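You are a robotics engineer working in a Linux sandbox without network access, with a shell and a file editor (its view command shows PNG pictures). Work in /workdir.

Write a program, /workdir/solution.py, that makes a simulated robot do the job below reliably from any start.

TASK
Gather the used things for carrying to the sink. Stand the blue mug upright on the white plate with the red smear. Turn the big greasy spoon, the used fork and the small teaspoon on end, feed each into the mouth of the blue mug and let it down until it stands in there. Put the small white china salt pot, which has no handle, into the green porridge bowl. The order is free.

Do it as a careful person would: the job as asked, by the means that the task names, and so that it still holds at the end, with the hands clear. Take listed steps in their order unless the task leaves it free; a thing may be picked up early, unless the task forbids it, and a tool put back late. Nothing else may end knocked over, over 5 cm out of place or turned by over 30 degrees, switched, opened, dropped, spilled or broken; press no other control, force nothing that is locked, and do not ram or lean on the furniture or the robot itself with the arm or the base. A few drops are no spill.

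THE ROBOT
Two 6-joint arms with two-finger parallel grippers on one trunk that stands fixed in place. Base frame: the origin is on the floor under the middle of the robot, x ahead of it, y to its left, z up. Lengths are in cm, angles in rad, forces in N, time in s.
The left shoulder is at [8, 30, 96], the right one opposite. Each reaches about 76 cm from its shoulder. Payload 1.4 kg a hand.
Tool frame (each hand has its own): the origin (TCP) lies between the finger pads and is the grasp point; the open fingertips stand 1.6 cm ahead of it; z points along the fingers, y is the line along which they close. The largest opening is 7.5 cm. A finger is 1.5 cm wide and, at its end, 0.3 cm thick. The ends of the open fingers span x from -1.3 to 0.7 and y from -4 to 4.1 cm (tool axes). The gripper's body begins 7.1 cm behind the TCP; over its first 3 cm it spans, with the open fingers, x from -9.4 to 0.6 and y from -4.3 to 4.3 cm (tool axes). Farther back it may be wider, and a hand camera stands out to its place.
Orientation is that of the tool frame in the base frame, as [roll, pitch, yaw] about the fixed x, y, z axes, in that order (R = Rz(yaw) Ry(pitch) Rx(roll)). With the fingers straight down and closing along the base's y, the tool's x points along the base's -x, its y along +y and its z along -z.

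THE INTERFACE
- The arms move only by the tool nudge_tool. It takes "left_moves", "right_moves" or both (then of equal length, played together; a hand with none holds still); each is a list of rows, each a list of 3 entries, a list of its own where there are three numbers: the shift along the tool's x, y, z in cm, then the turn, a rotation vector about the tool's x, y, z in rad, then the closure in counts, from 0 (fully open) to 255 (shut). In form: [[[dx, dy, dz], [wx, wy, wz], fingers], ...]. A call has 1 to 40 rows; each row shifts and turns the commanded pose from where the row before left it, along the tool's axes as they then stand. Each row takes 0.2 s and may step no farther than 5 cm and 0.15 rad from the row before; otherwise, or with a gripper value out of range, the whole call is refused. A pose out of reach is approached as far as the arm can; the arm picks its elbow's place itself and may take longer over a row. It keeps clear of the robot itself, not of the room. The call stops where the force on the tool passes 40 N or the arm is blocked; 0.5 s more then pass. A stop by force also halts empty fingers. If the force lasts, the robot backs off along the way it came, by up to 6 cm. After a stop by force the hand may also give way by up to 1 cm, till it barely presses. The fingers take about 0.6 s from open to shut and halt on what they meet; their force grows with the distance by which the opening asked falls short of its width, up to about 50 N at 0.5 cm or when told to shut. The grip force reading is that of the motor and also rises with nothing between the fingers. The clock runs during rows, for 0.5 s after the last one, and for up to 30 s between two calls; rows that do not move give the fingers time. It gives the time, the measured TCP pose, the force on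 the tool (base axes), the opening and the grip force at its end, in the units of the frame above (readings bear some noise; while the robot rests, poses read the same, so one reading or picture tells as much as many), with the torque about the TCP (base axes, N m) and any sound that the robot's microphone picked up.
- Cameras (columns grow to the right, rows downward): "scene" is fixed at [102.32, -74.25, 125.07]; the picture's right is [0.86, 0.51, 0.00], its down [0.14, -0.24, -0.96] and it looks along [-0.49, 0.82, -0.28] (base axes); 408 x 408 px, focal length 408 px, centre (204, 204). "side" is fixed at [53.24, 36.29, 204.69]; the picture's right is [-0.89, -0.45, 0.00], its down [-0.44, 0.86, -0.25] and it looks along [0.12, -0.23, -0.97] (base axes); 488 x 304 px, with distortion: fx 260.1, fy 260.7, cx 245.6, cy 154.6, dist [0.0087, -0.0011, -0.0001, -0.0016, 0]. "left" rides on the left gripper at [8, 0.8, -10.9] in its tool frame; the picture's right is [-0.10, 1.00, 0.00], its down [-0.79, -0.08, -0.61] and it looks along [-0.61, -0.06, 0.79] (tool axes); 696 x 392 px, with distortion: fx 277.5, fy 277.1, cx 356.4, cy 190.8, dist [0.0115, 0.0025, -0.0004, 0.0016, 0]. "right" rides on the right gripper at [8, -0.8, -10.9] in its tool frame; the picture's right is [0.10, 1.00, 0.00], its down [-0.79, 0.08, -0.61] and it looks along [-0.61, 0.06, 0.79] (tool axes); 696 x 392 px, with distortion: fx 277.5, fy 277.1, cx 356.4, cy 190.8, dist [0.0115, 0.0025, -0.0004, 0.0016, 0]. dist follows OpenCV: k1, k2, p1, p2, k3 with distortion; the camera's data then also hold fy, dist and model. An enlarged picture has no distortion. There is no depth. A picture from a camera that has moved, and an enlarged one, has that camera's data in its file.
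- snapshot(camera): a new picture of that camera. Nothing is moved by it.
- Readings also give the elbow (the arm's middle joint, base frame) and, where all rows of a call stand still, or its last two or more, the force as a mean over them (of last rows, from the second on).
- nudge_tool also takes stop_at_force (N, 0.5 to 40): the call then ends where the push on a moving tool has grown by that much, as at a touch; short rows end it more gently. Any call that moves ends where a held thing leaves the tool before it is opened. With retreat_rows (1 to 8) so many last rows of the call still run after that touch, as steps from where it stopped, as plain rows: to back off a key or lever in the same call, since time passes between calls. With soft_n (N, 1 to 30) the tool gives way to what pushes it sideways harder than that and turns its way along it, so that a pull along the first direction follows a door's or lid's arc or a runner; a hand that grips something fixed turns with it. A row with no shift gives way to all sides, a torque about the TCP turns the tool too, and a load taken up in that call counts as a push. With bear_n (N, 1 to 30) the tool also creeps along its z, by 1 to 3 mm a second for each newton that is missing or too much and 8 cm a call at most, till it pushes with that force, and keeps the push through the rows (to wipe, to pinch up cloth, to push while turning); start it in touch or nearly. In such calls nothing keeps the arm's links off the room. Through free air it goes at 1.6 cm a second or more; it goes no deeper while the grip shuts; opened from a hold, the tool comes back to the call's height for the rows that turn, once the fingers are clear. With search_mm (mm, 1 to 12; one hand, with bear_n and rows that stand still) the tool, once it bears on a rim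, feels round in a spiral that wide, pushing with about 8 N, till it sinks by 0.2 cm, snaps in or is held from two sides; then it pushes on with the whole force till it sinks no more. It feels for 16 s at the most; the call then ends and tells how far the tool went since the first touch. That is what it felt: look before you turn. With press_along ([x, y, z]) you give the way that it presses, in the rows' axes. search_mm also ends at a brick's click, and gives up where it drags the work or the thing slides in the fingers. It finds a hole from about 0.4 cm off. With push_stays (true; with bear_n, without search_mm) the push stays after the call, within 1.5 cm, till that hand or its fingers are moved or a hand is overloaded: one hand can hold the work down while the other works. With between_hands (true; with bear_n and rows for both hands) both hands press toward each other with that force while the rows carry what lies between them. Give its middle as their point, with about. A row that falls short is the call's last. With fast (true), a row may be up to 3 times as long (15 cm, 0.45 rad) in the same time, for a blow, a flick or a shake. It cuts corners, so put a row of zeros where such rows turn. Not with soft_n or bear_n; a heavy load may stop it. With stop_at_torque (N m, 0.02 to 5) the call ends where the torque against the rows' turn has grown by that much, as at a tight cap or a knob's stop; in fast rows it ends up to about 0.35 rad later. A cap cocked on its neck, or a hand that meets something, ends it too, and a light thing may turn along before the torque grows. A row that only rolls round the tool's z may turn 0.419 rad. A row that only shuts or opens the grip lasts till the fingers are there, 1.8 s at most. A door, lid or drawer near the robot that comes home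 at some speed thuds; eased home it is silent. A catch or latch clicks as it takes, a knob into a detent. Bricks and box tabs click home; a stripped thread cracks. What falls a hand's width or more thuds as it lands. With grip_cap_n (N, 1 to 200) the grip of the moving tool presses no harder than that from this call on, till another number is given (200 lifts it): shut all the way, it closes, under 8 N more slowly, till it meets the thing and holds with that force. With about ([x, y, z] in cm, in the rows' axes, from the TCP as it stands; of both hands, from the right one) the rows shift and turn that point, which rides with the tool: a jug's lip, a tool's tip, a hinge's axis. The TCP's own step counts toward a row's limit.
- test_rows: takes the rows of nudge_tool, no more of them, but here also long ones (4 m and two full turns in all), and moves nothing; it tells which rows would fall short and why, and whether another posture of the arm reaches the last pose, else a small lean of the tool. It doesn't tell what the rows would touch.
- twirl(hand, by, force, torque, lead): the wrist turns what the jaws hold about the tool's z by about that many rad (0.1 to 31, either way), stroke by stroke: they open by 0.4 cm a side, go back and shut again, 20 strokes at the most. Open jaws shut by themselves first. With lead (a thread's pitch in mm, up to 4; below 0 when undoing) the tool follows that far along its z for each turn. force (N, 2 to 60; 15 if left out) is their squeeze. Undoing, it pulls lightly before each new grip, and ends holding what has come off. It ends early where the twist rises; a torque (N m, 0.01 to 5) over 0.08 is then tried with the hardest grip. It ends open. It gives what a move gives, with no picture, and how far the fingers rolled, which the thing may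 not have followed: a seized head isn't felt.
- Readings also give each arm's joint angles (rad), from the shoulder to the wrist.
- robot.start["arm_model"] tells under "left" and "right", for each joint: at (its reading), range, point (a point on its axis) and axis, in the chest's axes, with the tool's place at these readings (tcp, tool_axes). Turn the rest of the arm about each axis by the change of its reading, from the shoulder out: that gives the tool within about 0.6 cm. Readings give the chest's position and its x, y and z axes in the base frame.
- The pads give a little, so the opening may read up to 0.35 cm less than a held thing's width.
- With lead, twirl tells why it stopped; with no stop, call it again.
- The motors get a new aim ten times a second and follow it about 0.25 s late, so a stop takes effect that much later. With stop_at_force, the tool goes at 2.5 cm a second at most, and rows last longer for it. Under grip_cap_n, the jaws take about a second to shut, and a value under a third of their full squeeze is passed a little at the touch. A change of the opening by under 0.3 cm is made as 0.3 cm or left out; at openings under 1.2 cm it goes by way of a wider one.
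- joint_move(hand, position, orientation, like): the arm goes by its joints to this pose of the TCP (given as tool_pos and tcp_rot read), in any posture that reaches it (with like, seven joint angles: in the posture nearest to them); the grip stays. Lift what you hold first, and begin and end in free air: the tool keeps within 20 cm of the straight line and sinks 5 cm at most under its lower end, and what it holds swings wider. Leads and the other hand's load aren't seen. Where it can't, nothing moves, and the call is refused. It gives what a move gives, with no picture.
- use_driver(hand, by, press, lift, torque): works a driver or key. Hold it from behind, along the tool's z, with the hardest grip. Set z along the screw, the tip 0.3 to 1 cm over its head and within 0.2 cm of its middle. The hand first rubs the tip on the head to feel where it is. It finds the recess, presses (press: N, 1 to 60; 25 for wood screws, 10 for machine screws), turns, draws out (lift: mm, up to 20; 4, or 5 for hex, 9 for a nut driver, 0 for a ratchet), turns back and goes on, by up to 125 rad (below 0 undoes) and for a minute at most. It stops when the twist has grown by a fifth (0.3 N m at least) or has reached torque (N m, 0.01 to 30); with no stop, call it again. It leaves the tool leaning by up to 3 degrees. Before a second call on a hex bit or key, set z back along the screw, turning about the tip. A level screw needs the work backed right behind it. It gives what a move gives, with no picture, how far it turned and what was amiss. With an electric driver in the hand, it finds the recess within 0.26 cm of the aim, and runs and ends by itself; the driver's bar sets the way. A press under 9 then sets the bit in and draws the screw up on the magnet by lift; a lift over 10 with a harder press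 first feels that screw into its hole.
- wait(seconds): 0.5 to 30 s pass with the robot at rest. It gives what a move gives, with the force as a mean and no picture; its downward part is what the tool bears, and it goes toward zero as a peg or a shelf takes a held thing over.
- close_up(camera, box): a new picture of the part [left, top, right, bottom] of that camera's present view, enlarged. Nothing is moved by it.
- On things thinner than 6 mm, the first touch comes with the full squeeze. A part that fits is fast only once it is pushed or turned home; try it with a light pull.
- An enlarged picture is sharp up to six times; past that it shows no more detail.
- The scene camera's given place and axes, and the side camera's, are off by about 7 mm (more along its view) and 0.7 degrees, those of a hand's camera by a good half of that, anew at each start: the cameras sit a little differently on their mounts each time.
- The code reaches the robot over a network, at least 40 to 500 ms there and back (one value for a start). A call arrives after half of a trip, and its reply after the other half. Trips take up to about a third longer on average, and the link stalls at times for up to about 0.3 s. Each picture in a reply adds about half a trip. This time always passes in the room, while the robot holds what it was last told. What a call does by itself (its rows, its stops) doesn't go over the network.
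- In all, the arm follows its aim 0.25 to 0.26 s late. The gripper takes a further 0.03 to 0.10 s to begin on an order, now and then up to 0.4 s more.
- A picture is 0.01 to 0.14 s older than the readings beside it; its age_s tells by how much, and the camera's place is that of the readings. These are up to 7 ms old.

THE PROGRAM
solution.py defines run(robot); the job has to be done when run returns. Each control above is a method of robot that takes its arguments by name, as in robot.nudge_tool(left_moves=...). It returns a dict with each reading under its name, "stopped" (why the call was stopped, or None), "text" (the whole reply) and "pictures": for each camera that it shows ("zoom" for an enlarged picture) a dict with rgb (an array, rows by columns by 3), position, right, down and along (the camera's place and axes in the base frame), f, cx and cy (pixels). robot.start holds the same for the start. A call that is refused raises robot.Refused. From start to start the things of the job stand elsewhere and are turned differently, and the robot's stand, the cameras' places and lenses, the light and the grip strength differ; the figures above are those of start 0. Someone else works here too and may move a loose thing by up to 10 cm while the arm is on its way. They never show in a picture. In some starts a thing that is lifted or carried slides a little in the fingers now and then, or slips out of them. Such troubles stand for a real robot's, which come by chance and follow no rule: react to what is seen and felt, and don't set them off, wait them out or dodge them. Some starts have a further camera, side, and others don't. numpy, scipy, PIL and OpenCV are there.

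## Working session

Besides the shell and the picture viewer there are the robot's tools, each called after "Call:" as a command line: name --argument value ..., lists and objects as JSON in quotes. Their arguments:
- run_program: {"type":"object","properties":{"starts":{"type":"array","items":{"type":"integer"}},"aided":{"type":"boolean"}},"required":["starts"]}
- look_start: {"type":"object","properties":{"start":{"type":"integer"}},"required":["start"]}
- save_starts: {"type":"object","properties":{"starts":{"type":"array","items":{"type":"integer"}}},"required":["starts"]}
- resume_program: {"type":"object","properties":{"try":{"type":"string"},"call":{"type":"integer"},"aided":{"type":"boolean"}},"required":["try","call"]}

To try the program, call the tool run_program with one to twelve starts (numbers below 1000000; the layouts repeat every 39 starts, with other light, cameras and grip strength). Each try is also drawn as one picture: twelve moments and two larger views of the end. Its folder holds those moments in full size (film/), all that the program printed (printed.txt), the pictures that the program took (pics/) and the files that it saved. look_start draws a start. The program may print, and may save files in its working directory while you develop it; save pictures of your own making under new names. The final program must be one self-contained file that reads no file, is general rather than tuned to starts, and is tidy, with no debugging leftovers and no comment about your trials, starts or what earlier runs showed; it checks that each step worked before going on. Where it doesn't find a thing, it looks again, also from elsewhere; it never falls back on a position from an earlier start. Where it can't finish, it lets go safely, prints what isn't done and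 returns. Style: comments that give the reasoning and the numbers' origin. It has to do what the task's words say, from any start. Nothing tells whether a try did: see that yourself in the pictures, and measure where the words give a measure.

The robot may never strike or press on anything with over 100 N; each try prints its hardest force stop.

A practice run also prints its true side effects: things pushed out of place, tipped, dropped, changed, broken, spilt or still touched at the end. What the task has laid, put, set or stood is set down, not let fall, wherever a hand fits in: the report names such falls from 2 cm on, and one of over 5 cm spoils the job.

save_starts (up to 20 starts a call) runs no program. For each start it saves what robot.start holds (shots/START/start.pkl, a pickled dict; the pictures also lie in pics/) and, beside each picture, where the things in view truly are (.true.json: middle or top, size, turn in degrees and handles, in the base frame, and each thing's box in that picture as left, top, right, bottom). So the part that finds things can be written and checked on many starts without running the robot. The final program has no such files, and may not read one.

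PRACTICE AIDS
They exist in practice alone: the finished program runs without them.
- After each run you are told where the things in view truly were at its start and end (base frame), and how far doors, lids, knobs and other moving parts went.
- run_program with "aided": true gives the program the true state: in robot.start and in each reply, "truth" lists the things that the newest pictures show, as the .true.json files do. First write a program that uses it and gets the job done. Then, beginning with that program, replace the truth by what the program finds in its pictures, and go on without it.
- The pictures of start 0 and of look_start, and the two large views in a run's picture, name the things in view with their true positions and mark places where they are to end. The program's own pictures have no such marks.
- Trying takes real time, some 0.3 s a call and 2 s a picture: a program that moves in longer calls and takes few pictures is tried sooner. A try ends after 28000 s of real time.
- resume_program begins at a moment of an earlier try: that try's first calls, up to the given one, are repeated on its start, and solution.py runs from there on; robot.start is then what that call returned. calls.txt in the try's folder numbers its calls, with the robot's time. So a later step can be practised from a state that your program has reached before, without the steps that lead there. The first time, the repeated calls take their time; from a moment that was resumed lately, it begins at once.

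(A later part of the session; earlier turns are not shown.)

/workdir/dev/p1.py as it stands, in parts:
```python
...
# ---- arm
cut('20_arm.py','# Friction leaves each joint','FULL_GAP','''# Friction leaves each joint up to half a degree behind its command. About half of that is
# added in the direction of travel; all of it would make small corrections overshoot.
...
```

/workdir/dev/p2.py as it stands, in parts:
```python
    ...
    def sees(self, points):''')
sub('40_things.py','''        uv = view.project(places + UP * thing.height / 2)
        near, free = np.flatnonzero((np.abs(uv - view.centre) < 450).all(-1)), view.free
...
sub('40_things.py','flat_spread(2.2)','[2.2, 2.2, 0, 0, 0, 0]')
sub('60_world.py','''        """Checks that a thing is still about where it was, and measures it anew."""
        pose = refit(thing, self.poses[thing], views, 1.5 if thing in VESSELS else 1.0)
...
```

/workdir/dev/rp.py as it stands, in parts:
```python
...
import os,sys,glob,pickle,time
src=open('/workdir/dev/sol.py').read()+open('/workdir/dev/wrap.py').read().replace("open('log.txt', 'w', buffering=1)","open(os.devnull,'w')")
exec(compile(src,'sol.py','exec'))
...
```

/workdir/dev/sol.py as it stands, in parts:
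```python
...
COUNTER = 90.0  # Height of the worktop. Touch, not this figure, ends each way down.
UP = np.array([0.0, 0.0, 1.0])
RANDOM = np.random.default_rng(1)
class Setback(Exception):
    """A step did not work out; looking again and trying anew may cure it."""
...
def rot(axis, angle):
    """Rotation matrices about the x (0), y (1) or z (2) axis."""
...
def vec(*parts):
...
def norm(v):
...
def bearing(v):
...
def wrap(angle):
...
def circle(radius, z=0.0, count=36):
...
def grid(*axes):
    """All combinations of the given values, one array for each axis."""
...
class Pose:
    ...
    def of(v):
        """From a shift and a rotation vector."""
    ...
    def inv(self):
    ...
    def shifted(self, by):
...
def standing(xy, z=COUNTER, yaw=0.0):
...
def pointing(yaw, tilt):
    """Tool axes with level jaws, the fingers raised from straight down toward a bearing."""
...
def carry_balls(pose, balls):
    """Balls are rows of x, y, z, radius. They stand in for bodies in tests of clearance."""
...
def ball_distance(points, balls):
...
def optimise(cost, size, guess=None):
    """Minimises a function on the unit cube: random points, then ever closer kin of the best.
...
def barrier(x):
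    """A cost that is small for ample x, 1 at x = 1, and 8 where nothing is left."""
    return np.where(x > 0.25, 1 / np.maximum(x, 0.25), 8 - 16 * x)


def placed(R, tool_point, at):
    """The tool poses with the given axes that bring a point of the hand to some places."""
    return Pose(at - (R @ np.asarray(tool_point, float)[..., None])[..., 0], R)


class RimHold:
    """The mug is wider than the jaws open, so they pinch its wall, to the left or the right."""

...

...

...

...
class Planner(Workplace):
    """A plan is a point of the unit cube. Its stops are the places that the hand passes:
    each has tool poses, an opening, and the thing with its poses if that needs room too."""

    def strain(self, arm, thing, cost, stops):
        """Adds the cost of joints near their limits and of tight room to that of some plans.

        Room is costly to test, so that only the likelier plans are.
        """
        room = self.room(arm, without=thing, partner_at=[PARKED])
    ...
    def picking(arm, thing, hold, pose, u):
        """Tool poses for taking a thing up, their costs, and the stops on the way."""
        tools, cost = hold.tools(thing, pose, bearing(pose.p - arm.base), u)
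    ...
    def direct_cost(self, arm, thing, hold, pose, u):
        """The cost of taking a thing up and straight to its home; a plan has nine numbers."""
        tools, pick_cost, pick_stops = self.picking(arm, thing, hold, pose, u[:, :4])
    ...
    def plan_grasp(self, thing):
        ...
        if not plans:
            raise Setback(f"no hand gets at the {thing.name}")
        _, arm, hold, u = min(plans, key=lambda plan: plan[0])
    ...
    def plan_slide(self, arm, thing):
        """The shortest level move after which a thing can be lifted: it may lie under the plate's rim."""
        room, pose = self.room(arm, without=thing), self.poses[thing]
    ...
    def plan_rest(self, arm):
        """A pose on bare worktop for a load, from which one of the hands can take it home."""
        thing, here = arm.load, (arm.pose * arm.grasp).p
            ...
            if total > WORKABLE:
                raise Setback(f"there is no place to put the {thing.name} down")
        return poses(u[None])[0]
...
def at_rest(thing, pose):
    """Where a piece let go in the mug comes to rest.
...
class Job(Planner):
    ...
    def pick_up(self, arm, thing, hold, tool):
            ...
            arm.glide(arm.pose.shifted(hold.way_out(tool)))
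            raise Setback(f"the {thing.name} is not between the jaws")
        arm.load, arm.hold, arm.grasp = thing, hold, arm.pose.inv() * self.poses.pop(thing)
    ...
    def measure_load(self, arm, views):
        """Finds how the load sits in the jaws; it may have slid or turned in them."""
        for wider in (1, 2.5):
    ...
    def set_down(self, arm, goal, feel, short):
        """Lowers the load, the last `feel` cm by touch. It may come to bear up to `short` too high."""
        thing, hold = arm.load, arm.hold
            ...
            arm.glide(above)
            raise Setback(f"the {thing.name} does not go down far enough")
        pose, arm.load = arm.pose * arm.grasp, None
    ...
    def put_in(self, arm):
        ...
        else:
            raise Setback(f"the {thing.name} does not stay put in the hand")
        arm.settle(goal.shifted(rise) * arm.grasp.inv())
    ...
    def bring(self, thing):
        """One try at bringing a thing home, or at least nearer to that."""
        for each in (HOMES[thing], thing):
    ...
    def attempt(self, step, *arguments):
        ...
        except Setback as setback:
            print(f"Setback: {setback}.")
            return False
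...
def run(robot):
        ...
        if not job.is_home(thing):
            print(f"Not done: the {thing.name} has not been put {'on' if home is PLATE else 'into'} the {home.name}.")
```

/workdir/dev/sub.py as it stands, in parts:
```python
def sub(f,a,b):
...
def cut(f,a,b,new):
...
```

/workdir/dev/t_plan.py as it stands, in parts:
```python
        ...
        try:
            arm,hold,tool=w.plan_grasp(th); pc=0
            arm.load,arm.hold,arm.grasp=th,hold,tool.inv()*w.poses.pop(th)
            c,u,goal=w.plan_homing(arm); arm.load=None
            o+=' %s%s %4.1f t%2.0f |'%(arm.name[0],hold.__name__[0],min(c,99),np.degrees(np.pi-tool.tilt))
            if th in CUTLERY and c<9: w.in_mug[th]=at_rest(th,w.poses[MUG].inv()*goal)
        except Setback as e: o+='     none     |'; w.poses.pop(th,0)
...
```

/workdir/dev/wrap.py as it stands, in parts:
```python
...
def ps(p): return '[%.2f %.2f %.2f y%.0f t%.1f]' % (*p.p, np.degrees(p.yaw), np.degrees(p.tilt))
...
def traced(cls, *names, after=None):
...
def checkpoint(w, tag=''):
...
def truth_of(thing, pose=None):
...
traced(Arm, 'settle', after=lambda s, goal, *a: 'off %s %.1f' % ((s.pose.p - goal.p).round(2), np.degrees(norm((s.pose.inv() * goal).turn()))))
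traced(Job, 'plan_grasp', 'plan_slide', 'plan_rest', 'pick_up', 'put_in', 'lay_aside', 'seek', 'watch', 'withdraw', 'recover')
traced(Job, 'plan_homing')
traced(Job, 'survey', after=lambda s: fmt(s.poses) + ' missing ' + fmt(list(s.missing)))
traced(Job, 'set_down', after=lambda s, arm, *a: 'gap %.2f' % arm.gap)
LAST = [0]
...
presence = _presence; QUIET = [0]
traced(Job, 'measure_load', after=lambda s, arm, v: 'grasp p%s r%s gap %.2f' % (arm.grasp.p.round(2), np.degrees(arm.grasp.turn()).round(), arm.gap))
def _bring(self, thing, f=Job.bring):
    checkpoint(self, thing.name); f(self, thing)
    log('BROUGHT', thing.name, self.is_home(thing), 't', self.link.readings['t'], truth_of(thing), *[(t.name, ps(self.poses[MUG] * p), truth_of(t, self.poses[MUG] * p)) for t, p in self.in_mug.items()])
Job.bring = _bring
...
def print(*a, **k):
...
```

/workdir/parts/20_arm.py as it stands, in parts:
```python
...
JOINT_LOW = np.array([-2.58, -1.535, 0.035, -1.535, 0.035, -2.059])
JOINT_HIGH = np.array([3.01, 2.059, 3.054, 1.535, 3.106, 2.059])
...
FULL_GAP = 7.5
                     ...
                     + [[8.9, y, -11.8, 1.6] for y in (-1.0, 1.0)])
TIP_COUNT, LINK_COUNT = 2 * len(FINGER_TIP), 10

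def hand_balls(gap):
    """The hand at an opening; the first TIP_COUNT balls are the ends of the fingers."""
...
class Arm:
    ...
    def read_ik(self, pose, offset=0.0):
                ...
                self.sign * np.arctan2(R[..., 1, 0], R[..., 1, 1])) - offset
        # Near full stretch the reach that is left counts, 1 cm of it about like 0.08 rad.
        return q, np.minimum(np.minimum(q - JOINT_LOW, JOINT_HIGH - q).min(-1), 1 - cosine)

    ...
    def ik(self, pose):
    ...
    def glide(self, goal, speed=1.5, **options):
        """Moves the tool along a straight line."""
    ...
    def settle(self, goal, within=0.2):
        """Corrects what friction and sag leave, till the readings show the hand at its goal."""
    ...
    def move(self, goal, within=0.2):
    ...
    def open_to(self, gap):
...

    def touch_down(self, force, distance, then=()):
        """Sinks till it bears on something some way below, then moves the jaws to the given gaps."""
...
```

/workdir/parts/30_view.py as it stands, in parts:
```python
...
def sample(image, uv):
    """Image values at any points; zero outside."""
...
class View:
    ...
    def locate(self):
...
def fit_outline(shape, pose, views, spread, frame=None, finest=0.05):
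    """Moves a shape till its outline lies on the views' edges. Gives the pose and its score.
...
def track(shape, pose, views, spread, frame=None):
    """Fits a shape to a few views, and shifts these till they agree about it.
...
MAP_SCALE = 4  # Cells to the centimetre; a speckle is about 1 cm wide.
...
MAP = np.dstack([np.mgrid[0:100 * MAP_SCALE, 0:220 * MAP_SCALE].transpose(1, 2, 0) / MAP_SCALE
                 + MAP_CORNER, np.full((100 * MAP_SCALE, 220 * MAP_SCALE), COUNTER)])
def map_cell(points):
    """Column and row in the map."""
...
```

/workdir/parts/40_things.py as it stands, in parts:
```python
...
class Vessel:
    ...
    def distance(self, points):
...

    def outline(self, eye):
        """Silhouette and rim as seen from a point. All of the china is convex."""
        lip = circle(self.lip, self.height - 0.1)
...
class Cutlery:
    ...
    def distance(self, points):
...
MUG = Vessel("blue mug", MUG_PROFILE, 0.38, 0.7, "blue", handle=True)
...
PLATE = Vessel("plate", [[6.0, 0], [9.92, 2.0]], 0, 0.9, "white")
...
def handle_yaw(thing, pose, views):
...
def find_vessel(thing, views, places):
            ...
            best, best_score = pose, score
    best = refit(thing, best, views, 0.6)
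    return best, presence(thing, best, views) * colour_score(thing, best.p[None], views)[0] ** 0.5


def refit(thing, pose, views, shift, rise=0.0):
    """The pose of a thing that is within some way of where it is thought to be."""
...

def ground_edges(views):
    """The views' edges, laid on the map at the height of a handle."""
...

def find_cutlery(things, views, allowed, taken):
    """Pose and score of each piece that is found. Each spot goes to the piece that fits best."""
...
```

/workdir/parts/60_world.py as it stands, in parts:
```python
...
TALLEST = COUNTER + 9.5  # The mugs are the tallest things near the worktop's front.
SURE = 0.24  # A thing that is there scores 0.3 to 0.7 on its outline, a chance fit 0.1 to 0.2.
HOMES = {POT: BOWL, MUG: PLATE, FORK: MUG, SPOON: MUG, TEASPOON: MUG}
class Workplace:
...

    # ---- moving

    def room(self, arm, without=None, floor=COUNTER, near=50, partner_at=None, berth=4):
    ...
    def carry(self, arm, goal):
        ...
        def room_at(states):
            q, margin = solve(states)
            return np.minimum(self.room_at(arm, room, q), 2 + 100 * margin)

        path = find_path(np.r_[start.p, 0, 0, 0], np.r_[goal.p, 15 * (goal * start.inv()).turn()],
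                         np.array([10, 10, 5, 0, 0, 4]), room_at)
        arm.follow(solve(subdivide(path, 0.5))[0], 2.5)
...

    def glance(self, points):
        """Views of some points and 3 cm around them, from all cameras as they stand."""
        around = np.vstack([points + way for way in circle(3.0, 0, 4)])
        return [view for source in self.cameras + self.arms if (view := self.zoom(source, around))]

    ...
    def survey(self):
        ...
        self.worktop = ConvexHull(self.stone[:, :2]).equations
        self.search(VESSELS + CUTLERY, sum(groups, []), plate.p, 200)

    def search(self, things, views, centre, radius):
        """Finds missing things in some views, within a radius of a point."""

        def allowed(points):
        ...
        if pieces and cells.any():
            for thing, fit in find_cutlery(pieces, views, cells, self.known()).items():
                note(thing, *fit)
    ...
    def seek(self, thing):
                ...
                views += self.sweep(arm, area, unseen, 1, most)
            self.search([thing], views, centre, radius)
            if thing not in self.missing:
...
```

```bash
cd /workdir; cat > parts/70_holds.py <<'E'


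# --------------------------------------------------------------------------------------------
# Ways to hold the things
#
# `tools` maps points of the unit cube to tool poses and their costs; `heading` is the bearing
# of the thing from the arm. The jaws come at `opening`, and have the thing if they halt within
# `widths`. `slack` is how far it may have shifted and turned in them, in the tool's axes.
# --------------------------------------------------------------------------------------------

def span(share, low, high):
    return low + share * (high - low)


def barrier(x):
    """A cost that is small for ample x, 1 at x = 1, and 8 where nothing is left."""
    return np.where(x > 0.25, 1 / np.maximum(x, 0.25), 8 - 16 * x)


def placed(R, tool_point, at):
    """The tool poses with the given axes that bring a point of the hand to some places."""
    return Pose(at - (R @ np.asarray(tool_point, float)[..., None])[..., 0], R)


class RimHold:
    """The mug is wider than the jaws open, so they pinch its wall, to the left or the right."""

    opening, widths, lift = 3.2, (0.15, 1.9), 3.8
    slack = [0.8, 0.5, 0.8, 0.15, 0.2, 0.15]

    @staticmethod
    def tools(thing, pose, heading, ground, u):
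        yaw, tilt, side = heading + span(u[:, 0], -1.3, 1.3), span(u[:, 1], 0.3, 1.22), np.sign(u[:, 2] - 0.5)
        # The flat inner pad spans a chord of 3.9 cm. The flatter the hand, the less deep it dips.
        front, slope = 1.9 - 1.45 * tilt, np.tan(tilt + 0.095)
        depth = np.minimum(2.3, (3.9 - front) / slope)
        corner = vec((depth * slope - front) / 2, 3.4 * side, thing.height - depth)
        tools = standing(pose.p, pose.p[..., 2], yaw) * placed(pointing(0, tilt), [0.47, 0, 1.57], corner)
        from_handle = np.abs(wrap(yaw + side * np.pi / 2 - pose.yaw))
        return tools, (np.maximum(tilt - 0.6, 0) / 0.5) ** 2 + barrier((from_handle - 0.7) / 0.15)

    @staticmethod
    def way_out(tools):
        return 4.0 * UP


class EarHold:
    """A pinch on the mug's handle: enough to draw a far mug nearer."""

    opening, widths, lift = 3.2, (0.4, 2.7), 0.5

    @classmethod
    def tools(cls, thing, pose, heading, ground, u):
        k = (u[:, 0] * 5.99).astype(int) + 1  # The handle's upper half.
        R = pointing(heading - pose.yaw + span(u[:, 1], -0.9, 0.9), span(u[:, 2], 0.6, 1.55))
        tools = placed(R @ rot(2, span(u[:, 3], -1.6, 1.6)), [-0.3, 0, 0.5], thing.bar[k])
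        askew = (tools.R[..., 1] * (thing.bar[k + 1] - thing.bar[k - 1])).sum(-1) / 2
        balls = carry_balls(tools, hand_balls(cls.opening))
        clearance = (thing.distance(balls[..., :3]) - balls[..., 3]).min(-1)
        return pose * tools, (askew / 0.3) ** 2 + barrier(clearance / 0.3)

    @staticmethod
    def way_out(tools):
        return -4.0 * tools.R[..., 2]


class FlankHold(EarHold):
    """For a far mug with its handle turned away: the fingertips meet its wall 1.6 cm short of
    its middle, where it is just narrow enough for them."""

    opening, widths = FULL_GAP, (5.3, 7.42)

    @classmethod
    def tools(cls, thing, pose, heading, ground, u):
        tools = placed(pointing(0, span(u[:, 1], 0.9, 1.4)), [-0.2, 0, 1.68], vec(-1.6, 0, span(u[:, 2], 5, 8.6)))
        tools = Pose(R=rot(2, heading - pose.yaw + span(u[:, 0], -0.6, 0.6))) * tools
        balls = carry_balls(tools, hand_balls(cls.opening))
        clearance = (ball_distance(balls[..., :3], thing.balls[-len(thing.bar):]) - balls[..., 3]).min(-1)
        return pose * tools, 0.5 + barrier(clearance / 0.5)


class BellyHold:
    """The pot just fits between the jaws, with 0.2 cm a side to spare at its belly.

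    The lower they take it, the farther it can slide before it is lost; the higher, the flatter
    the hand can lie, and the farther it reaches. It is too round for a turn to show or matter.
    """

    opening, widths, lift = FULL_GAP, (4.8, 7.35), 3.0
    slack = [1.0, 0.3, 1.0, 0.02, 0.1, 0.02]

    @staticmethod
    def tools(thing, pose, heading, ground, u):
        yaw, tilt, height = heading + span(u[:, 0], -1.3, 1.3), span(u[:, 1], 0, 1.4), span(u[:, 2], 4.9, 6.8)
        tools = standing(pose.p, pose.p[..., 2], yaw) * placed(pointing(0, tilt), [-0.1, 0, 0.9], vec(0, 0, height))
        return tools, 1.5 * u[:, 2] ** 2 + 0.2 * tilt

    @staticmethod
    def way_out(tools):
        return 2.0 * UP - 4.0 * tools.R[..., 2]


class HandleHold:
    """Cutlery is taken across its handle, with the fingertips down on what it lies on."""

    opening, widths, lift = 2.8, (0.1, 1.8), 4.0
    slack = [2.0, 0.4, 0.5, 0.15, 0.3, 0.08]
    TIPS = np.array([[x, y, z] for x, z in ((0.47, 1.57), (-0.2, 1.68), (-0.9, 1.23)) for y in (-1.5, 1.5)])

    @classmethod
    def tools(cls, thing, pose, heading, ground, u):
        point = pose(thing.point(span(u[:, :1], -0.75, 0.25) * thing.size))[:, 0]
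        pitch, roll = span(u[:, 1], -0.9, 0.9), span(u[:, 2], -0.5, 0.5)
        R = rot(2, pose.yaw) @ rot(0, roll) @ pointing(np.pi * (u[:, 3] > 0.5), pitch)
        floor = ground(point[:, None] + R[:, None, :, 1] * [[-1.8], [0], [1.8]]).max(-1)
        # The handle comes to lie between the pads, as far above their ends as above the floor.
        height, lowest = point[:, 2] - floor, (R[:, 2] @ cls.TIPS.T).min(-1)
        tools = placed(R, vec(-0.2, 0, (height + lowest + 0.2 * R[:, 2, 0]) / R[:, 2, 2]), point)
        # Jaws that lean sideways must still reach below the handle with the higher finger.
        bite = np.minimum(height, 1.7) - 1.5 * np.abs(np.sin(roll))
        cost = barrier(bite / 0.25) + (roll / 0.35) ** 2 + (pitch / 0.9) ** 2 + np.maximum(height - 2.5, 0) ** 2
        # Over the plate the plan stops short, and touch does the rest.
        return tools.shifted(np.outer(floor > COUNTER, 0.9 * UP)), cost + 0.7 * (floor > COUNTER)

    @staticmethod
    def way_out(tools):
        return 1.5 * UP - 3.0 * tools.R[..., 2]


HOLDS = {MUG: RimHold, POT: BellyHold, TEASPOON: HandleHold, FORK: HandleHold, SPOON: HandleHold}
E
cat > parts/80_job.py <<'E'


# --------------------------------------------------------------------------------------------
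# Planning the grasps
# --------------------------------------------------------------------------------------------

WORKABLE = 9.0  # Plans that cost more than this have a joint or a clearance at its limit.


class Planner(Workplace):
    """A plan is a point of the unit cube. Its stops are the places that the hand passes:
    each has tool poses, an opening, and the thing's poses if that needs room too."""

    def strain(self, arm, thing, cost, stops):
        """Adds the cost of joints near their limits and of tight room to that of some plans.

        Room is costly to test, so that only the likelier plans are.
        """
        room = self.room(arm, without=thing, partner_at=[PARKED])
        solved = [arm.ik(tools) for tools, _, _ in stops]
        cost = cost + barrier(np.min([margin for _, margin in solved], 0) / 0.04)
        likely = np.argsort(cost + 2 * RANDOM.random(len(cost)))[:250]
        hand, load = np.full((2, len(likely)), np.inf)
        for (q, _), (_, gap, poses) in zip(solved, stops):
            hand = np.minimum(hand, self.hand_room(arm, room, q[likely], gap, TIP_COUNT))
            if poses is not None:
                load = np.minimum(load, room.clearance(carry_balls(poses[likely], thing.balls), len(thing.balls)))
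        total = cost + 1000
        total[likely] = cost[likely] + barrier(hand / 0.5) + barrier(load / 0.4)
        return total

    def picking(self, arm, thing, hold, pose, u):
        """Tool poses for taking a thing up, their costs, and the stops on the way."""
        tools, cost = hold.tools(thing, pose, bearing(pose.p - arm.base), self.ground, u)
        ways = (0, hold.way_out(tools), hold.lift * UP)
        return tools, cost, [(tools.shifted(way), hold.opening, None) for way in ways]

    @staticmethod
    def lowering(hold, grasps, goals, ways):
        """The stops on the way to some goals, and on the way out."""
        tools = goals * grasps.inv()
        stops = [(tools.shifted(way), hold.opening, None) for way in (0, hold.way_out(tools))]
        return stops + [(tools.shifted(way), hold.widths[0] + 1, goals.shifted(way)) for way in ways]

    def homing(self, thing, hold, grasps, u):
        """Poses for a thing in its home and 3 cm over its rim, their costs, and the stops on the way."""
        home = HOMES[thing]
        floor, rise = self.poses[home].p + home.floor * UP, (home.height - home.floor + 3) * UP
        off = vec(*span(u[:, :2], -1, 1).T, 0)
        if thing in VESSELS:
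            # Leaning a little, or off the middle, brings a far home within reach. The bowl's
            # bottom is flat for 0.9 cm around the pot's foot, and then rises by one in two.
            room, slope, lean = (1.5, 0, 0.08) if thing is MUG else (2.5, 0.5, 0.26)
            leans, off = Pose.of(vec(0, 0, 0, *span(u[:, 2:4], -lean, lean).T, 0)), room * off
            raised = 0.8 * thing.radius * np.sin(leans.tilt) + slope * np.maximum(norm(off) - 0.9, 0)
            goals = (leans * standing([0, 0], 0, span(u[:, 4], -4, 4))).shifted(floor + off + vec(0, 0, raised))
            cost = (norm(off) / 1.6) ** 2 + (leans.tilt / lean) ** 2
            ways = [UP + share * (rise - UP + 0.8 * off) for share in (0, 0.4, 0.7, 1)]
        else:
            # Head down, or its weight would lever a long piece out over the rim. All lean away
            # from the robot, and each stands nearer than the last, so that they nest.
            swerve, lean = span(u[:, 2], -1.0, 1.0), span(u[:, 3], 0.1, 0.45)
            away = rot(2, bearing(floor) + swerve)
            foot = off * [1.2, 1.5, 0] - [0.3 + 0.9 * len(self.in_mug), 0, 0]
            goals = placed(away @ rot(1, lean + np.pi / 2) @ rot(0, span(u[:, 4], -4, 4)),
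                           thing.point(thing.size), floor + (away @ foot[..., None])[..., 0])
            cost = swerve ** 2 + ((lean - 0.25) / 0.25) ** 2 + 0.7 * off[:, 0] ** 2
            ways = [1.6 * UP, 4 * UP, 7.5 * UP, rise]
        return goals, goals.shifted(ways[-1]), cost, self.lowering(hold, grasps, goals, ways)

    def direct_cost(self, arm, thing, pose, u):
        """The cost of taking a thing up and straight to its home; a plan has nine numbers."""
        tools, pick_cost, pick_stops = self.picking(arm, thing, HOLDS[thing], pose, u[:, :4])
        home_cost, home_stops = self.homing(thing, HOLDS[thing], tools.inv() * pose, u[:, 4:])[2:]
        return self.strain(arm, thing, pick_cost + home_cost, pick_stops + home_stops)

    def plan_grasp(self, thing):
        """Arm and tool pose that lead straight home, or else any that take the thing up, or None."""
        pose, hold, plans = self.poses[thing], HOLDS[thing], []
        for arm in self.arms:
            cost, u = optimise(lambda u: self.strain(arm, thing, *self.picking(arm, thing, hold, pose, u)[1:]), 4)
            if cost < WORKABLE:
                plans.append((cost + 6, arm, u))  # Putting down and taking anew is worth 6.
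                cost, u = optimise(lambda u: self.direct_cost(arm, thing, pose, u), 9)
                plans += [(cost, arm, u[:4])] * bool(cost < WORKABLE)
        if not plans:
            return None
        _, arm, u = min(plans, key=lambda plan: plan[0])
        return arm, self.picking(arm, thing, hold, pose, u[None])[0][0]

    def plan_draw(self):
        """Arm, hold, tool pose and the slide that bring the mug within 66 cm, in easy reach."""
        pose = self.poses[MUG]

        def drawing(arm, hold, u):
            tools, cost, stops = self.picking(arm, MUG, hold, pose, u[:, :4])
            slides = rot(2, bearing(arm.base - pose.p) + span(u[:, 4], -1.2, 1.2))[..., 0] * span(u[:, 5:], 4, 14)
            cost = cost + np.maximum(norm((pose.p + slides - arm.base)[:, :2]) - 66, 0) / 2 + norm(slides) / 20
            ways = [-share * slides for share in (0, 0.25, 0.5, 0.75)]
            stops += self.lowering(hold, tools.inv() * pose, pose.shifted(slides), ways)
            return self.strain(arm, MUG, cost, stops), tools, slides

        plans = [(*optimise(lambda u: drawing(arm, hold, u)[0], 6), arm, hold)
                 for arm in self.arms for hold in (EarHold, FlankHold)]
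        cost, u, arm, hold = min(plans, key=lambda plan: plan[0])
        if cost > 1.5 * WORKABLE:
            raise Setback(f"no hand gets at the {MUG.name}")
        _, tools, slides = drawing(arm, hold, u[None])
        return arm, hold, tools[0], slides[0]

    def plan_slide(self, arm, thing, pose):
        """The shortest level move after which a thing can be lifted: it may lie under the plate's rim."""
        slides = vec(*grid(np.arange(-4, 4.1, 0.5), np.arange(-4, 4.1, 0.5)), 0)
        balls = carry_balls(pose.shifted(slides[:, None] + np.arange(1.3, 3.5, 0.5)[:, None] * UP), thing.balls)
        clearance = self.room(arm).clearance(balls, len(thing.balls)).min(-1)
        reachable = arm.ik(arm.pose.shifted(slides))[1] > 0
        return slides[(norm(slides) + 10 * np.maximum(0.9 - clearance, 0) - 20 * reachable).argmin()]

    def plan_homing(self, arm, guess=None):
        """Cost, plan, and the poses in and over its home, for a load as it is held."""

        def homing(u):
            return self.homing(arm.load, arm.hold, arm.grasp, u)

        cost, u = optimise(lambda u: self.strain(arm, arm.load, *homing(u)[2:]), 5, guess)
        goals, aboves = homing(u[None])[:2]
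        return cost, u, goals[0], aboves[0]

    def plan_rest(self, arm):
        """A pose on bare worktop for a load, from which one of the hands can take it home."""
        thing, here = arm.load, (arm.pose * arm.grasp).p
        cells = np.ones(MAP.shape[:2], bool)
        cells[tuple(map_cell(self.stone).astype(int).T[::-1])] = False
        unknown = (ndimage.distance_transform_edt(cells) / MAP_SCALE).astype(np.float32)

        def resting(u, taker):
            rests = standing(here[:2] + span(u[:, :2], -30, 30), COUNTER, span(u[:, 2], -4, 4))
            if not taker:  # Held askew, a thing may have to be put down askew.
                roll = np.pi if thing in CUTLERY else 0.3
                rests = rests * Pose(R=rot(1, span(u[:, 3], -0.3, 0.3)) @ rot(0, span(u[:, 4], -roll, roll)))
                rests = rests.shifted(vec(0, 0, COUNTER - rests(thing.hull)[..., 2].min(-1)))
            under = rests(thing.hull[::5])
            # Spots that were matched lie about 1.5 cm apart wherever the stone is bare.
            cost = np.maximum(sample(unknown, map_cell(under)) - 1.5, 0).mean(1) + rests.p[:, 2] - COUNTER
            cost += np.maximum(self.off_stone(under).max(1) + 2, 0) + norm(rests.p - here) / 60 + rests.tilt
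            cost = self.strain(arm, thing, cost, self.lowering(arm.hold, arm.grasp, rests, (0, 4 * UP)))
            if taker:
                likely, unlikely = np.split(np.argsort(cost), [250])
                cost[likely] += self.direct_cost(taker, thing, rests[likely], u[likely, 3:])
                cost[unlikely] += 1000
            return cost, rests

        plans = [(*optimise(lambda u: resting(u, taker)[0], 12), taker) for taker in self.arms]
        cost, u, taker = min(plans, key=lambda plan: plan[0])
        if cost > 2 * WORKABLE:
            (cost, u), taker = optimise(lambda u: resting(u, None)[0], 5), None
        if cost > 2 * WORKABLE:
            raise Setback(f"there is no place to put the {thing.name} down")
        return resting(u[None], taker)[1][0]
E
cat > parts/90_run.py <<'E'


# --------------------------------------------------------------------------------------------
# The job
# --------------------------------------------------------------------------------------------

TRIES = 9  # For each thing. Putting it down to take it anew counts as one.


class Job(Planner):
    def is_home(self, thing):
        if thing in CUTLERY:
            return thing in self.in_mug
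        known, home = self.known(), HOMES[thing]
        # Up to 3.3 cm from the middle, the mug is on the plate's flat and the pot in the bowl.
        return thing in known and home in known and norm((known[thing].p - known[home].p)[:2]) < 3.3

    def take_hold(self, arm, thing, hold, tool):
        """Closes in on a thing, with a last look from 4 cm off, and shuts the jaws on it."""
        planned = self.poses[thing]
        before = arm.ik(tool.shifted(hold.way_out(tool)))[0]
        self.watch(arm, [before], planned(thing.hull))
        arm.open_to(hold.opening)
        self.travel(arm, before)
        arm.settle(tool.shifted(hold.way_out(tool)), 0.5)
        seen = self.confirm(thing, self.glance(planned(thing.hull), arm))
        tool = tool.shifted(seen.p - planned.p) if thing in VESSELS else self.poses[thing] * planned.inv() * tool
        arm.settle(tool.shifted(hold.way_out(tool)), 0.25)
        arm.hold = hold
        self.missing.add(thing)  # From here on a mishap may shift it.
        if thing in VESSELS:
            arm.move(tool)
            arm.open_to(0)
        else:
            arm.move(tool.shifted(1.2 * UP))
            arm.touch_down(2, 1.8, then=[1.8, 1.8, 1.8, 0, 0, 0, 0])
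        if not arm.grips():
            raise Setback(f"the {thing.name} is not between the jaws")
        arm.load, arm.grasp = thing, arm.pose.inv() * seen
        self.missing.discard(thing)
        del self.poses[thing]

    def pick_up(self, arm, thing, tool):
        self.take_hold(arm, thing, HOLDS[thing], tool)
        tool = arm.pose
        slide = self.plan_slide(arm, thing, tool * arm.grasp)
        if slide.any():
            arm.move(tool.shifted(slide + 0.3 * UP), 0.3)
        arm.move(tool.shifted(slide + arm.hold.lift * UP), 0.4)  # The load makes the arm sag by over 1 cm.
        self.measure_load(arm, self.glance((arm.pose * arm.grasp)(thing.hull), arm))

    def draw_mug_nearer(self):
        arm, hold, tool, slide = self.plan_draw()
        self.take_hold(arm, MUG, hold, tool)
        # The load makes the arm sag by more than this lift, so the mug keeps to the worktop.
        arm.glide(arm.pose.shifted(slide + hold.lift * UP), 0.7)
        arm.touch_down(2, 0.5)
        self.release(arm, COUNTER)
        self.confirm(MUG, self.glance(self.poses[MUG](MUG.hull), arm))

    def measure_load(self, arm, views):
        """Finds how the load sits in the jaws; it may have slid or turned in them."""
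        thing, slack, held = arm.load, np.array(arm.hold.slack), arm.pose * arm.grasp
        if not arm.grips():
            raise Setback(f"the {thing.name} is no longer between the jaws")
        pose, score = track(thing, held, views, slack, arm.pose)
        if score < CLEAR:
            # A flat handle may also have been turned on edge or over by the jaws.
            for roll in np.pi / 2 * np.arange(4 if thing in CUTLERY else 1):
                for view in views:
                    view.locate()
                rolled = held * Pose(UP) * Pose(R=rot(0, roll)) * Pose(-UP)
                other, other_score = track(thing, rolled, views, 2.5 * slack, arm.pose)
                between = thing.distance((other.inv() * arm.pose)(PADS * [1, arm.gap / 2, 1])).min() < 0.8
                if between and other_score - 0.05 > score:
                    pose, score = other, other_score - 0.05
        if score > SURE:
            arm.grasp = arm.pose.inv() * pose
        elif thing in CUTLERY:  # China cannot have moved far while the jaws' gap is right.
            raise Setback(f"the {thing.name} cannot be made out in the hand")

    def lower(self, arm, goal, feel, short):
        """Lowers the load, the last `feel` cm by touch. It may come to bear up to `short` too high."""
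        thing, above = arm.load, arm.pose
        arm.move(goal.shifted(feel * UP) * arm.grasp.inv(), 0.25)
        for force in (3, 4) if thing is MUG else (1, 2):  # The mug weighs about 3 N.
            arm.touch_down(force, feel)
            feel = (arm.pose * arm.grasp).p[2] - goal.p[2]
            if feel < 0.5:
                break
        if feel > short:  # It bears on something else, unless it has slid down in the jaws.
            self.measure_load(arm, self.glance(goal(thing.hull), arm))
            if (arm.pose * arm.grasp).p[2] - goal.p[2] > short:
                arm.glide(above)
                raise Setback(f"the {thing.name} does not go down far enough")

    def release(self, arm, height):
        """Lets go of the load, and notes it as standing there at a height."""
        thing, pose, arm.load = arm.load, arm.pose * arm.grasp, None
        self.poses[thing] = standing(pose.p, height, pose.yaw)
        self.missing.add(thing)
        arm.let_go()

    def lay_aside(self, arm):
        thing, goal = arm.load, self.plan_rest(arm)
        above = goal.shifted(4 * UP)
        self.watch(arm, [arm.ik(above * arm.grasp.inv())[0]], goal(thing.hull))
        self.carry(arm, above)
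        self.lower(arm, goal, 2.5, 2.5)
        self.release(arm, COUNTER)
        self.confirm(thing, self.glance(goal(thing.hull), arm))

    def put_in(self, arm):
        """Takes the load over its home, measures both there, and lets it down."""
        thing, home = arm.load, HOMES[arm.load]
        cost, plan, goal, above = self.plan_homing(arm)
        for look in range(4):
            if cost > 1.4 * WORKABLE:  # With some grace, as each look changes the cost a little.
                return self.lay_aside(arm)
            if look and norm(above(thing.hull) - (arm.pose * arm.grasp)(thing.hull)).max() < 1.5:
                break
            scene = np.vstack([self.poses[home](home.hull), above(thing.hull)])
            if look == 0:
                self.watch(arm, [arm.ik(pose * arm.grasp.inv())[0] for pose in (goal, above)], scene)
            self.carry(arm, above)
            arm.settle(above * arm.grasp.inv(), 0.4)
            views = self.glance(scene, arm)
            self.measure_load(arm, views)
            self.confirm(home, views)
            cost, plan, goal, above = self.plan_homing(arm, plan)
        else:
            raise Setback(f"the {thing.name} does not stay put in the hand")
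        arm.settle(above * arm.grasp.inv(), 0.25)
        # A piece's head may come to bear on the heads of those that are in already.
        self.lower(arm, goal, *((2.0, 1.5) if thing in VESSELS else (7.0, 3.5)))
        self.release(arm, self.poses[home].p[2] + home.floor)
        views = self.glance(np.vstack([self.poses[home](home.hull), goal(thing.hull)]), arm)
        if thing in VESSELS:
            self.confirm(thing, views)
        else:
            self.confirm(MUG, views)
            self.find_in_mug(thing, views)

    def bring(self, thing, misses):
        """One try at bringing a thing home, or at least nearer to that."""
        arm = next((arm for arm in self.arms if arm.load), None)
        if arm and misses >= 2:
            return self.lay_aside(arm)
        for each in (HOMES[thing], thing):
            if each in self.missing:
                self.seek(each)
        if self.is_home(thing):
            return
        if arm is None:
            grasp = self.plan_grasp(thing)
            if grasp is None and thing is MUG:
                return self.draw_mug_nearer()
            if grasp is None:
                self.missing.add(thing)  # It may have been seen wrongly.
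                raise Setback(f"no hand gets at the {thing.name}")
            arm, tool = grasp
            self.pick_up(arm, thing, tool)
        self.put_in(arm)

    def recover(self):
        """After a setback: notes a load that has slipped out, and frees a hand that has none."""
        for arm in self.arms:
            if arm.load:
                arm.open_to(0)
                if not arm.grips() or arm.hold is not HOLDS[arm.load]:
                    self.release(arm, COUNTER)
            elif arm.hold:
                arm.let_go()

    def finish(self):
        """Empties the hands and takes them clear, then looks whether the china is still in place."""
        for arm in self.arms:
            if arm.load and not self.attempt(self.lay_aside, arm) and arm.load:
                self.attempt(arm.touch_down, 2, 10)  # The last resort: down onto whatever is below.
                self.attempt(self.release, arm, COUNTER)
            self.attempt(self.withdraw, arm)
        for thing in (POT, MUG):
            if self.is_home(thing):
                views = self.glance(np.vstack([self.poses[each](each.hull) for each in (thing, HOMES[thing])]))
                self.attempt(self.confirm, thing, views)

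    def attempt(self, step, *arguments):
        try:
            step(*arguments)
            return True
        except Setback as setback:
            print(f"Setback: {setback}.")
        try:
            self.recover()
        except Setback as setback:
            print(f"Setback: {setback}.")
        return False

    def work(self):
        tries, misses = dict.fromkeys(HOMES, TRIES), 0

        def to_do():
            return [thing for thing in HOMES if tries[thing] > 0 and not self.is_home(thing)]

        while to_do():
            thing = next((arm.load for arm in self.arms if arm.load), to_do()[0])
            tries[thing] -= 1
            misses = 0 if self.attempt(self.bring, thing, misses) else misses + 1
            if not any(arm.load for arm in self.arms):
                misses = 0
            if not to_do() or tries[thing] <= 0:
                self.finish()


def run(robot):
    job = Job(robot)
    if job.attempt(job.survey) or job.attempt(job.survey):
        job.work()
    for thing, home in HOMES.items():
        if not job.is_home(thing):
            print(f"Not done: the {thing.name} has not been put {'on' if home is PLATE else 'into'} the {home.name}.")
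E
cd dev; cat > e.py <<'E'
from sub import *
sub('20_arm.py','''        # Near full stretch the reach that is left counts, 1 cm of it about like 0.08 rad.
        return q, np.minimum(np.minimum(q - JOINT_LOW, JOINT_HIGH - q).min(-1), 1 - cosine)''',
'''        # At full stretch the arm wanders, so its last 0.4 cm are left alone; 1 cm counts like 0.06 rad.
        return q, np.minimum(np.minimum(q - JOINT_LOW, JOINT_HIGH - q).min(-1), 0.75 * (0.97 - cosine))''')
sub('20_arm.py','''    def touch_down(self''','''    def grips(self):
        return self.hold.widths[0] < self.gap < self.hold.widths[1]

    def let_go(self):
        """Opens the jaws, and backs out the way they came."""
        hold = self.hold
        self.open_to(hold.opening)
        self.hold = None
        self.glide(self.pose.shifted(hold.way_out(self.pose)), 1.0)

    def touch_down(self''')
sub('20_arm.py',"TIP_COUNT, LINK_COUNT =","PADS = np.array([[-0.3, side, z] for side in (1, -1) for z in (1.4, 0.6, -0.2, -1.0, -1.8)])\nTIP_COUNT, LINK_COUNT =")
sub('60_world.py',"SURE = 0.24  # A thing that is there scores 0.3 to 0.7 on its outline, a chance fit 0.1 to 0.2.",
"SURE, CLEAR = 0.24, 0.37  # A thing that is there scores 0.3 to 0.7 on its outline, a chance fit 0.1 to 0.2.")
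sub('60_world.py','''    # ---- moving
''','''    def ground(self, points):
        """The height of what lies under some points: the worktop, or the plate."""
        apart = norm((points - self.poses.get(PLATE, Pose()).p)[..., :2])
        return COUNTER + np.interp(apart, [6.5, PLATE.lip], [PLATE.floor, PLATE.height]) * (apart < PLATE.lip + 0.3)

    # ---- moving
''')
sub('60_world.py',"return np.minimum(self.room_at(arm, room, q), 2 + 100 * margin)","return np.minimum(self.room_at(arm, room, q), 3 + 100 * margin)")
sub('60_world.py',"np.array([10, 10, 5, 0, 0, 4]), room_at)","np.array([10, 10, 5, 0, 0, 4]), room_at, 3.0)  # A load sags as the arm stretches.")
sub('60_world.py','''    def glance(self, points):
        """Views of some points and 3 cm around them, from all cameras as they stand."""
        around = np.vstack([points + way for way in circle(3.0, 0, 4)])
        return [view for source in self.cameras + self.arms if (view := self.zoom(source, around))]''',
'''    def glance(self, points, worker=None):
        """Views of some points and 3 cm around them, from all cameras as they stand."""
        around = np.vstack([points + way for way in circle(3.0, 0, 4)])
        views = [view for source in self.cameras + self.arms if (view := self.zoom(source, around))]
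        for view in views:
            if view.source is worker:  # It is fixed to the jaws, whatever errors the arm has.
                view.doubt = 0.15
        return views''')
sub('60_world.py',"self.search(VESSELS + CUTLERY, sum(groups, []), plate.p, 200)","self.search(VESSELS + CUTLERY, sum(groups, []), plate.p, 200, fallen=False)")
sub('60_world.py','''    def search(self, things, views, centre, radius):
        """Finds missing things in some views, within a radius of a point."""
''','''    def search(self, things, views, centre, radius, fallen):
        """Finds missing things in some views, within a radius of a point."""
''')
sub('60_world.py',"find_cutlery(pieces, views, cells, self.known())","find_cutlery(pieces, views, cells, self.known(), self.ground if fallen else None)")
cut('60_world.py','''            self.search([thing], views, centre, radius)''',None,'''            self.search([thing], views, centre, radius, fallen=True)
            if thing in self.missing and thing in CUTLERY and MUG in self.known():
                if norm((centre - self.poses[MUG].p)[:2]) < 8:  # It was let go or lost over the mug.
                    self.find_in_mug(thing, views)
            if thing not in self.missing:
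                return
        raise Setback(f"the {thing.name} cannot be found")

    def find_in_mug(self, thing, views):
        """Notes a missing piece as being in the mug if its handle shows there."""
        mug = self.poses[MUG]
        guesses = [mug * thing.leaning(yaw, roll) for yaw in np.radians(np.arange(0, 360, 20)) for roll in (0, np.pi)]
        fits = [fit_outline(thing, guess, views, [0, 0, 0, 0.1, 0.1, 0.2], mug, 0.15) for guess in guesses]
        pose, score = track(thing, max(fits, key=lambda fit: fit[1])[0], views, [0.6, 0.6, 0.6, 0.05, 0.05, 0.1], mug)
        if score > SURE:
            self.in_mug[thing] = mug.inv() * pose
            self.missing.discard(thing)
            del self.poses[thing]

    def confirm(self, thing, views):
        """Checks that a thing is still about where it was. Gives its pose as the working hand has it.

        Its height is left a little free, as the hand may be higher or lower than it is thought.
        """
        old, askew = self.poses[thing], self.poses[thing].tilt > 0.02
        spread = [1.5, 1.5, 0.4, 0, 0, 0] if thing in VESSELS else [1, 1, 0.4, 0.15 * askew, 0.05 * askew, 0.08]
        pose, score = track(thing, old, views, spread)
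        if score < SURE:
            self.missing.add(thing)
            raise Setback(f"the {thing.name} is not where it was")
        if thing is MUG:
            pose = standing(pose.p, pose.p[2], handle_yaw(thing, pose, views))
        self.poses[thing] = Pose(vec(*pose.p[:2], old.p[2]), pose.R)
        self.missing.discard(thing)
        return pose
''')
sub('40_things.py','''    def outline(self, eye):
        """The near edge''','''    def lying(self, place, yaw, flipped, ground):
        """Its pose on uneven ground, to within 0.5 cm. It bears on its handle's end and its head."""
        pose = standing(place, 0, yaw)
        low, high = ground(pose(self.point(np.array([-0.75, 0.6]) * self.size))) + flipped * np.array([0.6, 1.8])
        slope = (high - low) / (1.35 * self.size)
        return pose * Pose((low + 0.75 * self.size * slope) * UP, rot(1, -np.arctan(slope)) @ rot(0, np.pi * flipped))

    def leaning(self, yaw, roll):
        """Its pose in the mug: its head slides to one wall, and it lies flat on the opposite rim."""
        R = rot(1, np.radians(120)) @ rot(0, roll)
        return Pose(R=rot(2, yaw)) * Pose([-2.4, 0, MUG.floor] - R @ vec(self.size, 0, 0.8), R)

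    def outline(self, eye):
        """The near edge''')
cut('40_things.py','def refit(thing','def ground_edges','')
sub('40_things.py','''    best = refit(thing, best, views, 0.6)
''','''    best = fit_outline(thing, best, views, [0.6, 0.6, 0, 0, 0, 0])[0]
    if len(thing.bar):
        best = standing(best.p, best.p[2], handle_yaw(thing, best, views))
''')
cut('40_things.py','def find_cutlery(',None,'''def find_cutlery(things, views, allowed, taken, ground=None):
    """Pose and score of each piece that is found. Each spot goes to the piece that fits best.

    With `ground` given, a piece may also have fallen onto the plate, or landed face down.
    """
    edges = ground_edges(views)
    fits, found, taken = [], {}, {other: pose for other, pose in taken.items() if not (ground and other is PLATE)}
    for thing in things:
        for guess in cutlery_candidates(thing, edges, allowed):
            for yaw in guess.yaw + np.array([0, np.pi]):  # The flat map does not tell head from handle.
                starts = [standing(guess.p, COUNTER, yaw)]
                starts += [thing.lying(guess.p, yaw, flipped, ground) for flipped in (0, 1) if ground]
                for start in starts:
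                    pose, score = fit_outline(thing, start, views, [1.6, 0.6, 0, 0, 0, 0.06], finest=0.15)
                    fits.append((thing, pose, score))
    for thing, pose, _ in sorted(fits, key=lambda fit: -fit[2]):
        if thing not in found and not any(overlap(thing, pose, *other) for other in taken.items()):
            free = ground is not None
            pose = fit_outline(thing, pose, views, [0.4, 0.4, 0.7 * free, 0.3 * free, 0.08 * free, 0.03])[0]
            taken[thing], found[thing] = pose, (pose, presence(thing, pose, views))
    return found
''')
f='/workdir/dev/wrap.py'; s=open(f).read()
s=s.replace("'plan_grasp', 'plan_slide',","'plan_grasp', 'plan_draw', 'take_hold', 'draw_mug_nearer', 'find_in_mug', 'finish', 'plan_slide',").replace("traced(Job, 'set_down', after","traced(Job, 'lower', after")
s=s.replace("def _bring(self, thing, f=Job.bring):\n    checkpoint(self, thing.name); f(self, thing)","def _bring(self, thing, misses, f=Job.bring):\n    checkpoint(self, thing.name); f(self, thing, misses)")
s=s.replace("*[(t.name, ps(self.poses[MUG] * p), truth_of(t, self.poses[MUG] * p)) for t, p in self.in_mug.items()])",")")
open(f,'w').write(s)
f='/workdir/dev/t_plan.py'; s=open(f).read()
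s=s.replace("arm,hold,tool=w.plan_grasp(th); pc=0","""g=w.plan_grasp(th); hold=HOLDS[th]
            if g is None and th is MUG:
                arm,h,tool,sl=w.plan_draw(); o+=' draw %s %s t%.0f %s'%(h.__name__,sl.round(1),np.degrees(np.pi-tool.tilt),arm.ik(tool)[1].round(2)); w.poses[th]=w.poses[th].shifted(sl); g=w.plan_grasp(th)
            if g is None: raise Setback('')
            arm,tool=g
            if th is POT: o+=' h%.1f'%(tool(np.array([[-.1,0,.9]]))[0,2]-90)""").replace("c,u,goal=w.plan_homing(arm)","c,u,goal,_=w.plan_homing(arm)").replace("at_rest(th,w.poses[MUG].inv()*goal)","th.leaning(bearing(-goal.R[:,0])-w.poses[MUG].yaw,0)")
open(f,'w').write(s)
E
python3 e.py; ./build.sh exp7.py; (timeout 560 python3 t_plan.py 0 > o1 2>&1 & timeout 560 python3 t_plan.py 1 > o2 2>&1; wait); sort -n o1 o2
```

```text
 0  h6.1 lB  2.9 t65 | draw EarHold [-11.7  -3.1   0. ] t81 0.08 rR  1.4 t70 | lH  0.8 t10 | lH  1.1 t32 | rH 99.0 t34 | 47s
 1  h5.6 lB  1.2 t63 | rR  0.6 t56 | lH  1.2 t26 | rH  2.9 t20 | rH  1.7 t18 | 45s
 2  h5.5 lB  1.3 t63 | rR  0.6 t51 | lH  1.0 t10 | rH  0.7 t11 | rH  1.7 t19 | 38s
 3  h5.6 lB  1.5 t66 | draw FlankHold [-7.1 -1.7  0. ] t73 0.16 rR  1.1 t67 | lH  1.0 t24 | rH  1.1 t13 | rH  1.2 t10 | 42s
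 4  h5.6 lB  1.4 t66 | rR  0.7 t45 | lH  0.8 t 5 | rH  0.7 t 8 | rH  0.9 t 9 | 39s
 5  h5.1 lB  1.0 t60 | rR  0.6 t68 | lH  1.0 t21 | rH  1.0 t14 | rH  1.0 t 5 | 36s
 6  h5.3 lB  1.1 t61 | rR  0.6 t54 | lH 16.7 t17 | rH  0.6 t 3 | rH  1.1 t13 | 30s
 7  h4.9 lB  0.9 t55 | rR  1.1 t69 | lH  0.8 t 5 | rH  1.2 t 5 | rH  1.1 t 7 | 37s
 8  h5.5 lB  1.3 t63 | rR  0.5 t54 | rH  1.3 t32 | rH  0.7 t14 | rH  0.9 t10 | 33s
 9  h5.2 lB  0.9 t54 | rR  0.6 t49 | lH  1.0 t11 | rH  0.7 t 7 | rH  3.0 t17 | 35s
10  h5.3 lB  1.2 t61 | rR  0.6 t53 | lH  0.7 t 9 | rH  0.8 t 6 | rH 63.6 t15 | 33s
11  h5.5 lB  1.5 t65 | rR  0.8 t56 | lH  0.8 t 8 | rH 99.0 t38 | rH  1.0 t12 | 35s
12  h5.3 lB  0.9 t59 | lR  0.5 t62 | lH  0.7 t 3 | lH  1.2 t13 | lH 99.0 t36 | 26s
13  h5.3 lB  1.0 t62 | rR  0.6 t63 | lH  0.9 t15 | rH  0.8 t 3 | rH 84.0 t13 | 33s
14  h5.1 lB  0.9 t59 | rR  0.6 t57 | lH  0.7 t 1 | rH  0.7 t 7 | rH  2.5 t15 | 36s
16  h5.2 lB  1.1 t58 | rR  0.6 t55 | lH  0.7 t 6 | rH  0.7 t 8 | rH  0.9 t11 | 35s
17  h5.6 lB  1.2 t64 | rR  0.6 t66 | lH  0.9 t11 | rH  0.7 t12 | rH 99.0 t21 | 25s
18  h5.5 lB  1.6 t66 | rR  0.9 t57 | lH  0.9 t 8 | rH  1.7 t33 | lH  1.4 t31 | 31s
20  h5.1 lB  0.9 t56 | rR  0.6 t55 | rH  1.1 t32 | rH  0.7 t 3 | rH  1.1 t16 | 38s
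21  h5.5 lB  1.2 t64 | rR  0.6 t60 | lH  0.9 t18 | rH  0.8 t 9 | rH 41.8 t26 | 29s
22  h6.2 rB  2.1 t69 | rR  0.5 t48 | rH  0.8 t10 | rH  0.8 t 8 | rH  0.7 t 6 | 30s
23  h5.0 lB  0.9 t57 | rR  0.6 t55 | lH  0.7 t 8 | rH  0.8 t10 | rH  3.1 t17 | 33s
24  h5.3 lB  1.0 t61 | rR  0.7 t54 | lH  0.9 t 9 | rH  0.7 t 8 | rH  1.2 t17 | 32s
25  h5.3 lB  1.1 t60 | rR  0.6 t55 | lH  2.2 t20 | rH  0.8 t15 | rH  0.9 t12 | 32s
26  h5.0 lB  0.9 t55 | rR  0.6 t51 | lH  1.0 t22 | rH  0.7 t10 | rH  0.8 t12 | 32s
27  h5.5 rB  1.3 t63 | rR  0.5 t60 | rH  0.7 t 4 | rH  1.0 t13 | rH  0.7 t16 | 28s
28  h5.3 lB  1.0 t63 | rR  0.6 t50 | lH  0.8 t 8 | rH  0.7 t 2 | rH  1.0 t 8 | 28s
29  h5.3 lB  1.0 t62 | rR  0.6 t53 | lH  6.0 t18 | rH  0.7 t 3 | rH  3.6 t14 | 33s
30  h5.2 lB  1.3 t62 | draw EarHold [-6.   0.6  0. ] t62 0.26 rR  0.6 t64 | lH  1.0 t11 | rH  0.8 t 2 | rH  1.0 t17 | 40s
31  h5.1 lB  0.9 t54 | rR  0.7 t59 | lH  0.9 t18 | rH  0.7 t 8 | rH  0.9 t 7 | 28s
32  h6.1 lB  2.3 t68 | rR  0.6 t55 | lH  1.3 t27 | rH  0.7 t10 | rH  0.8 t 6 | 35s
33  h6.0 lB  1.9 t69 | rR  0.7 t61 | lH  1.0 t21 | rH  0.9 t 5 | rH  0.9 t 3 | 27s
```

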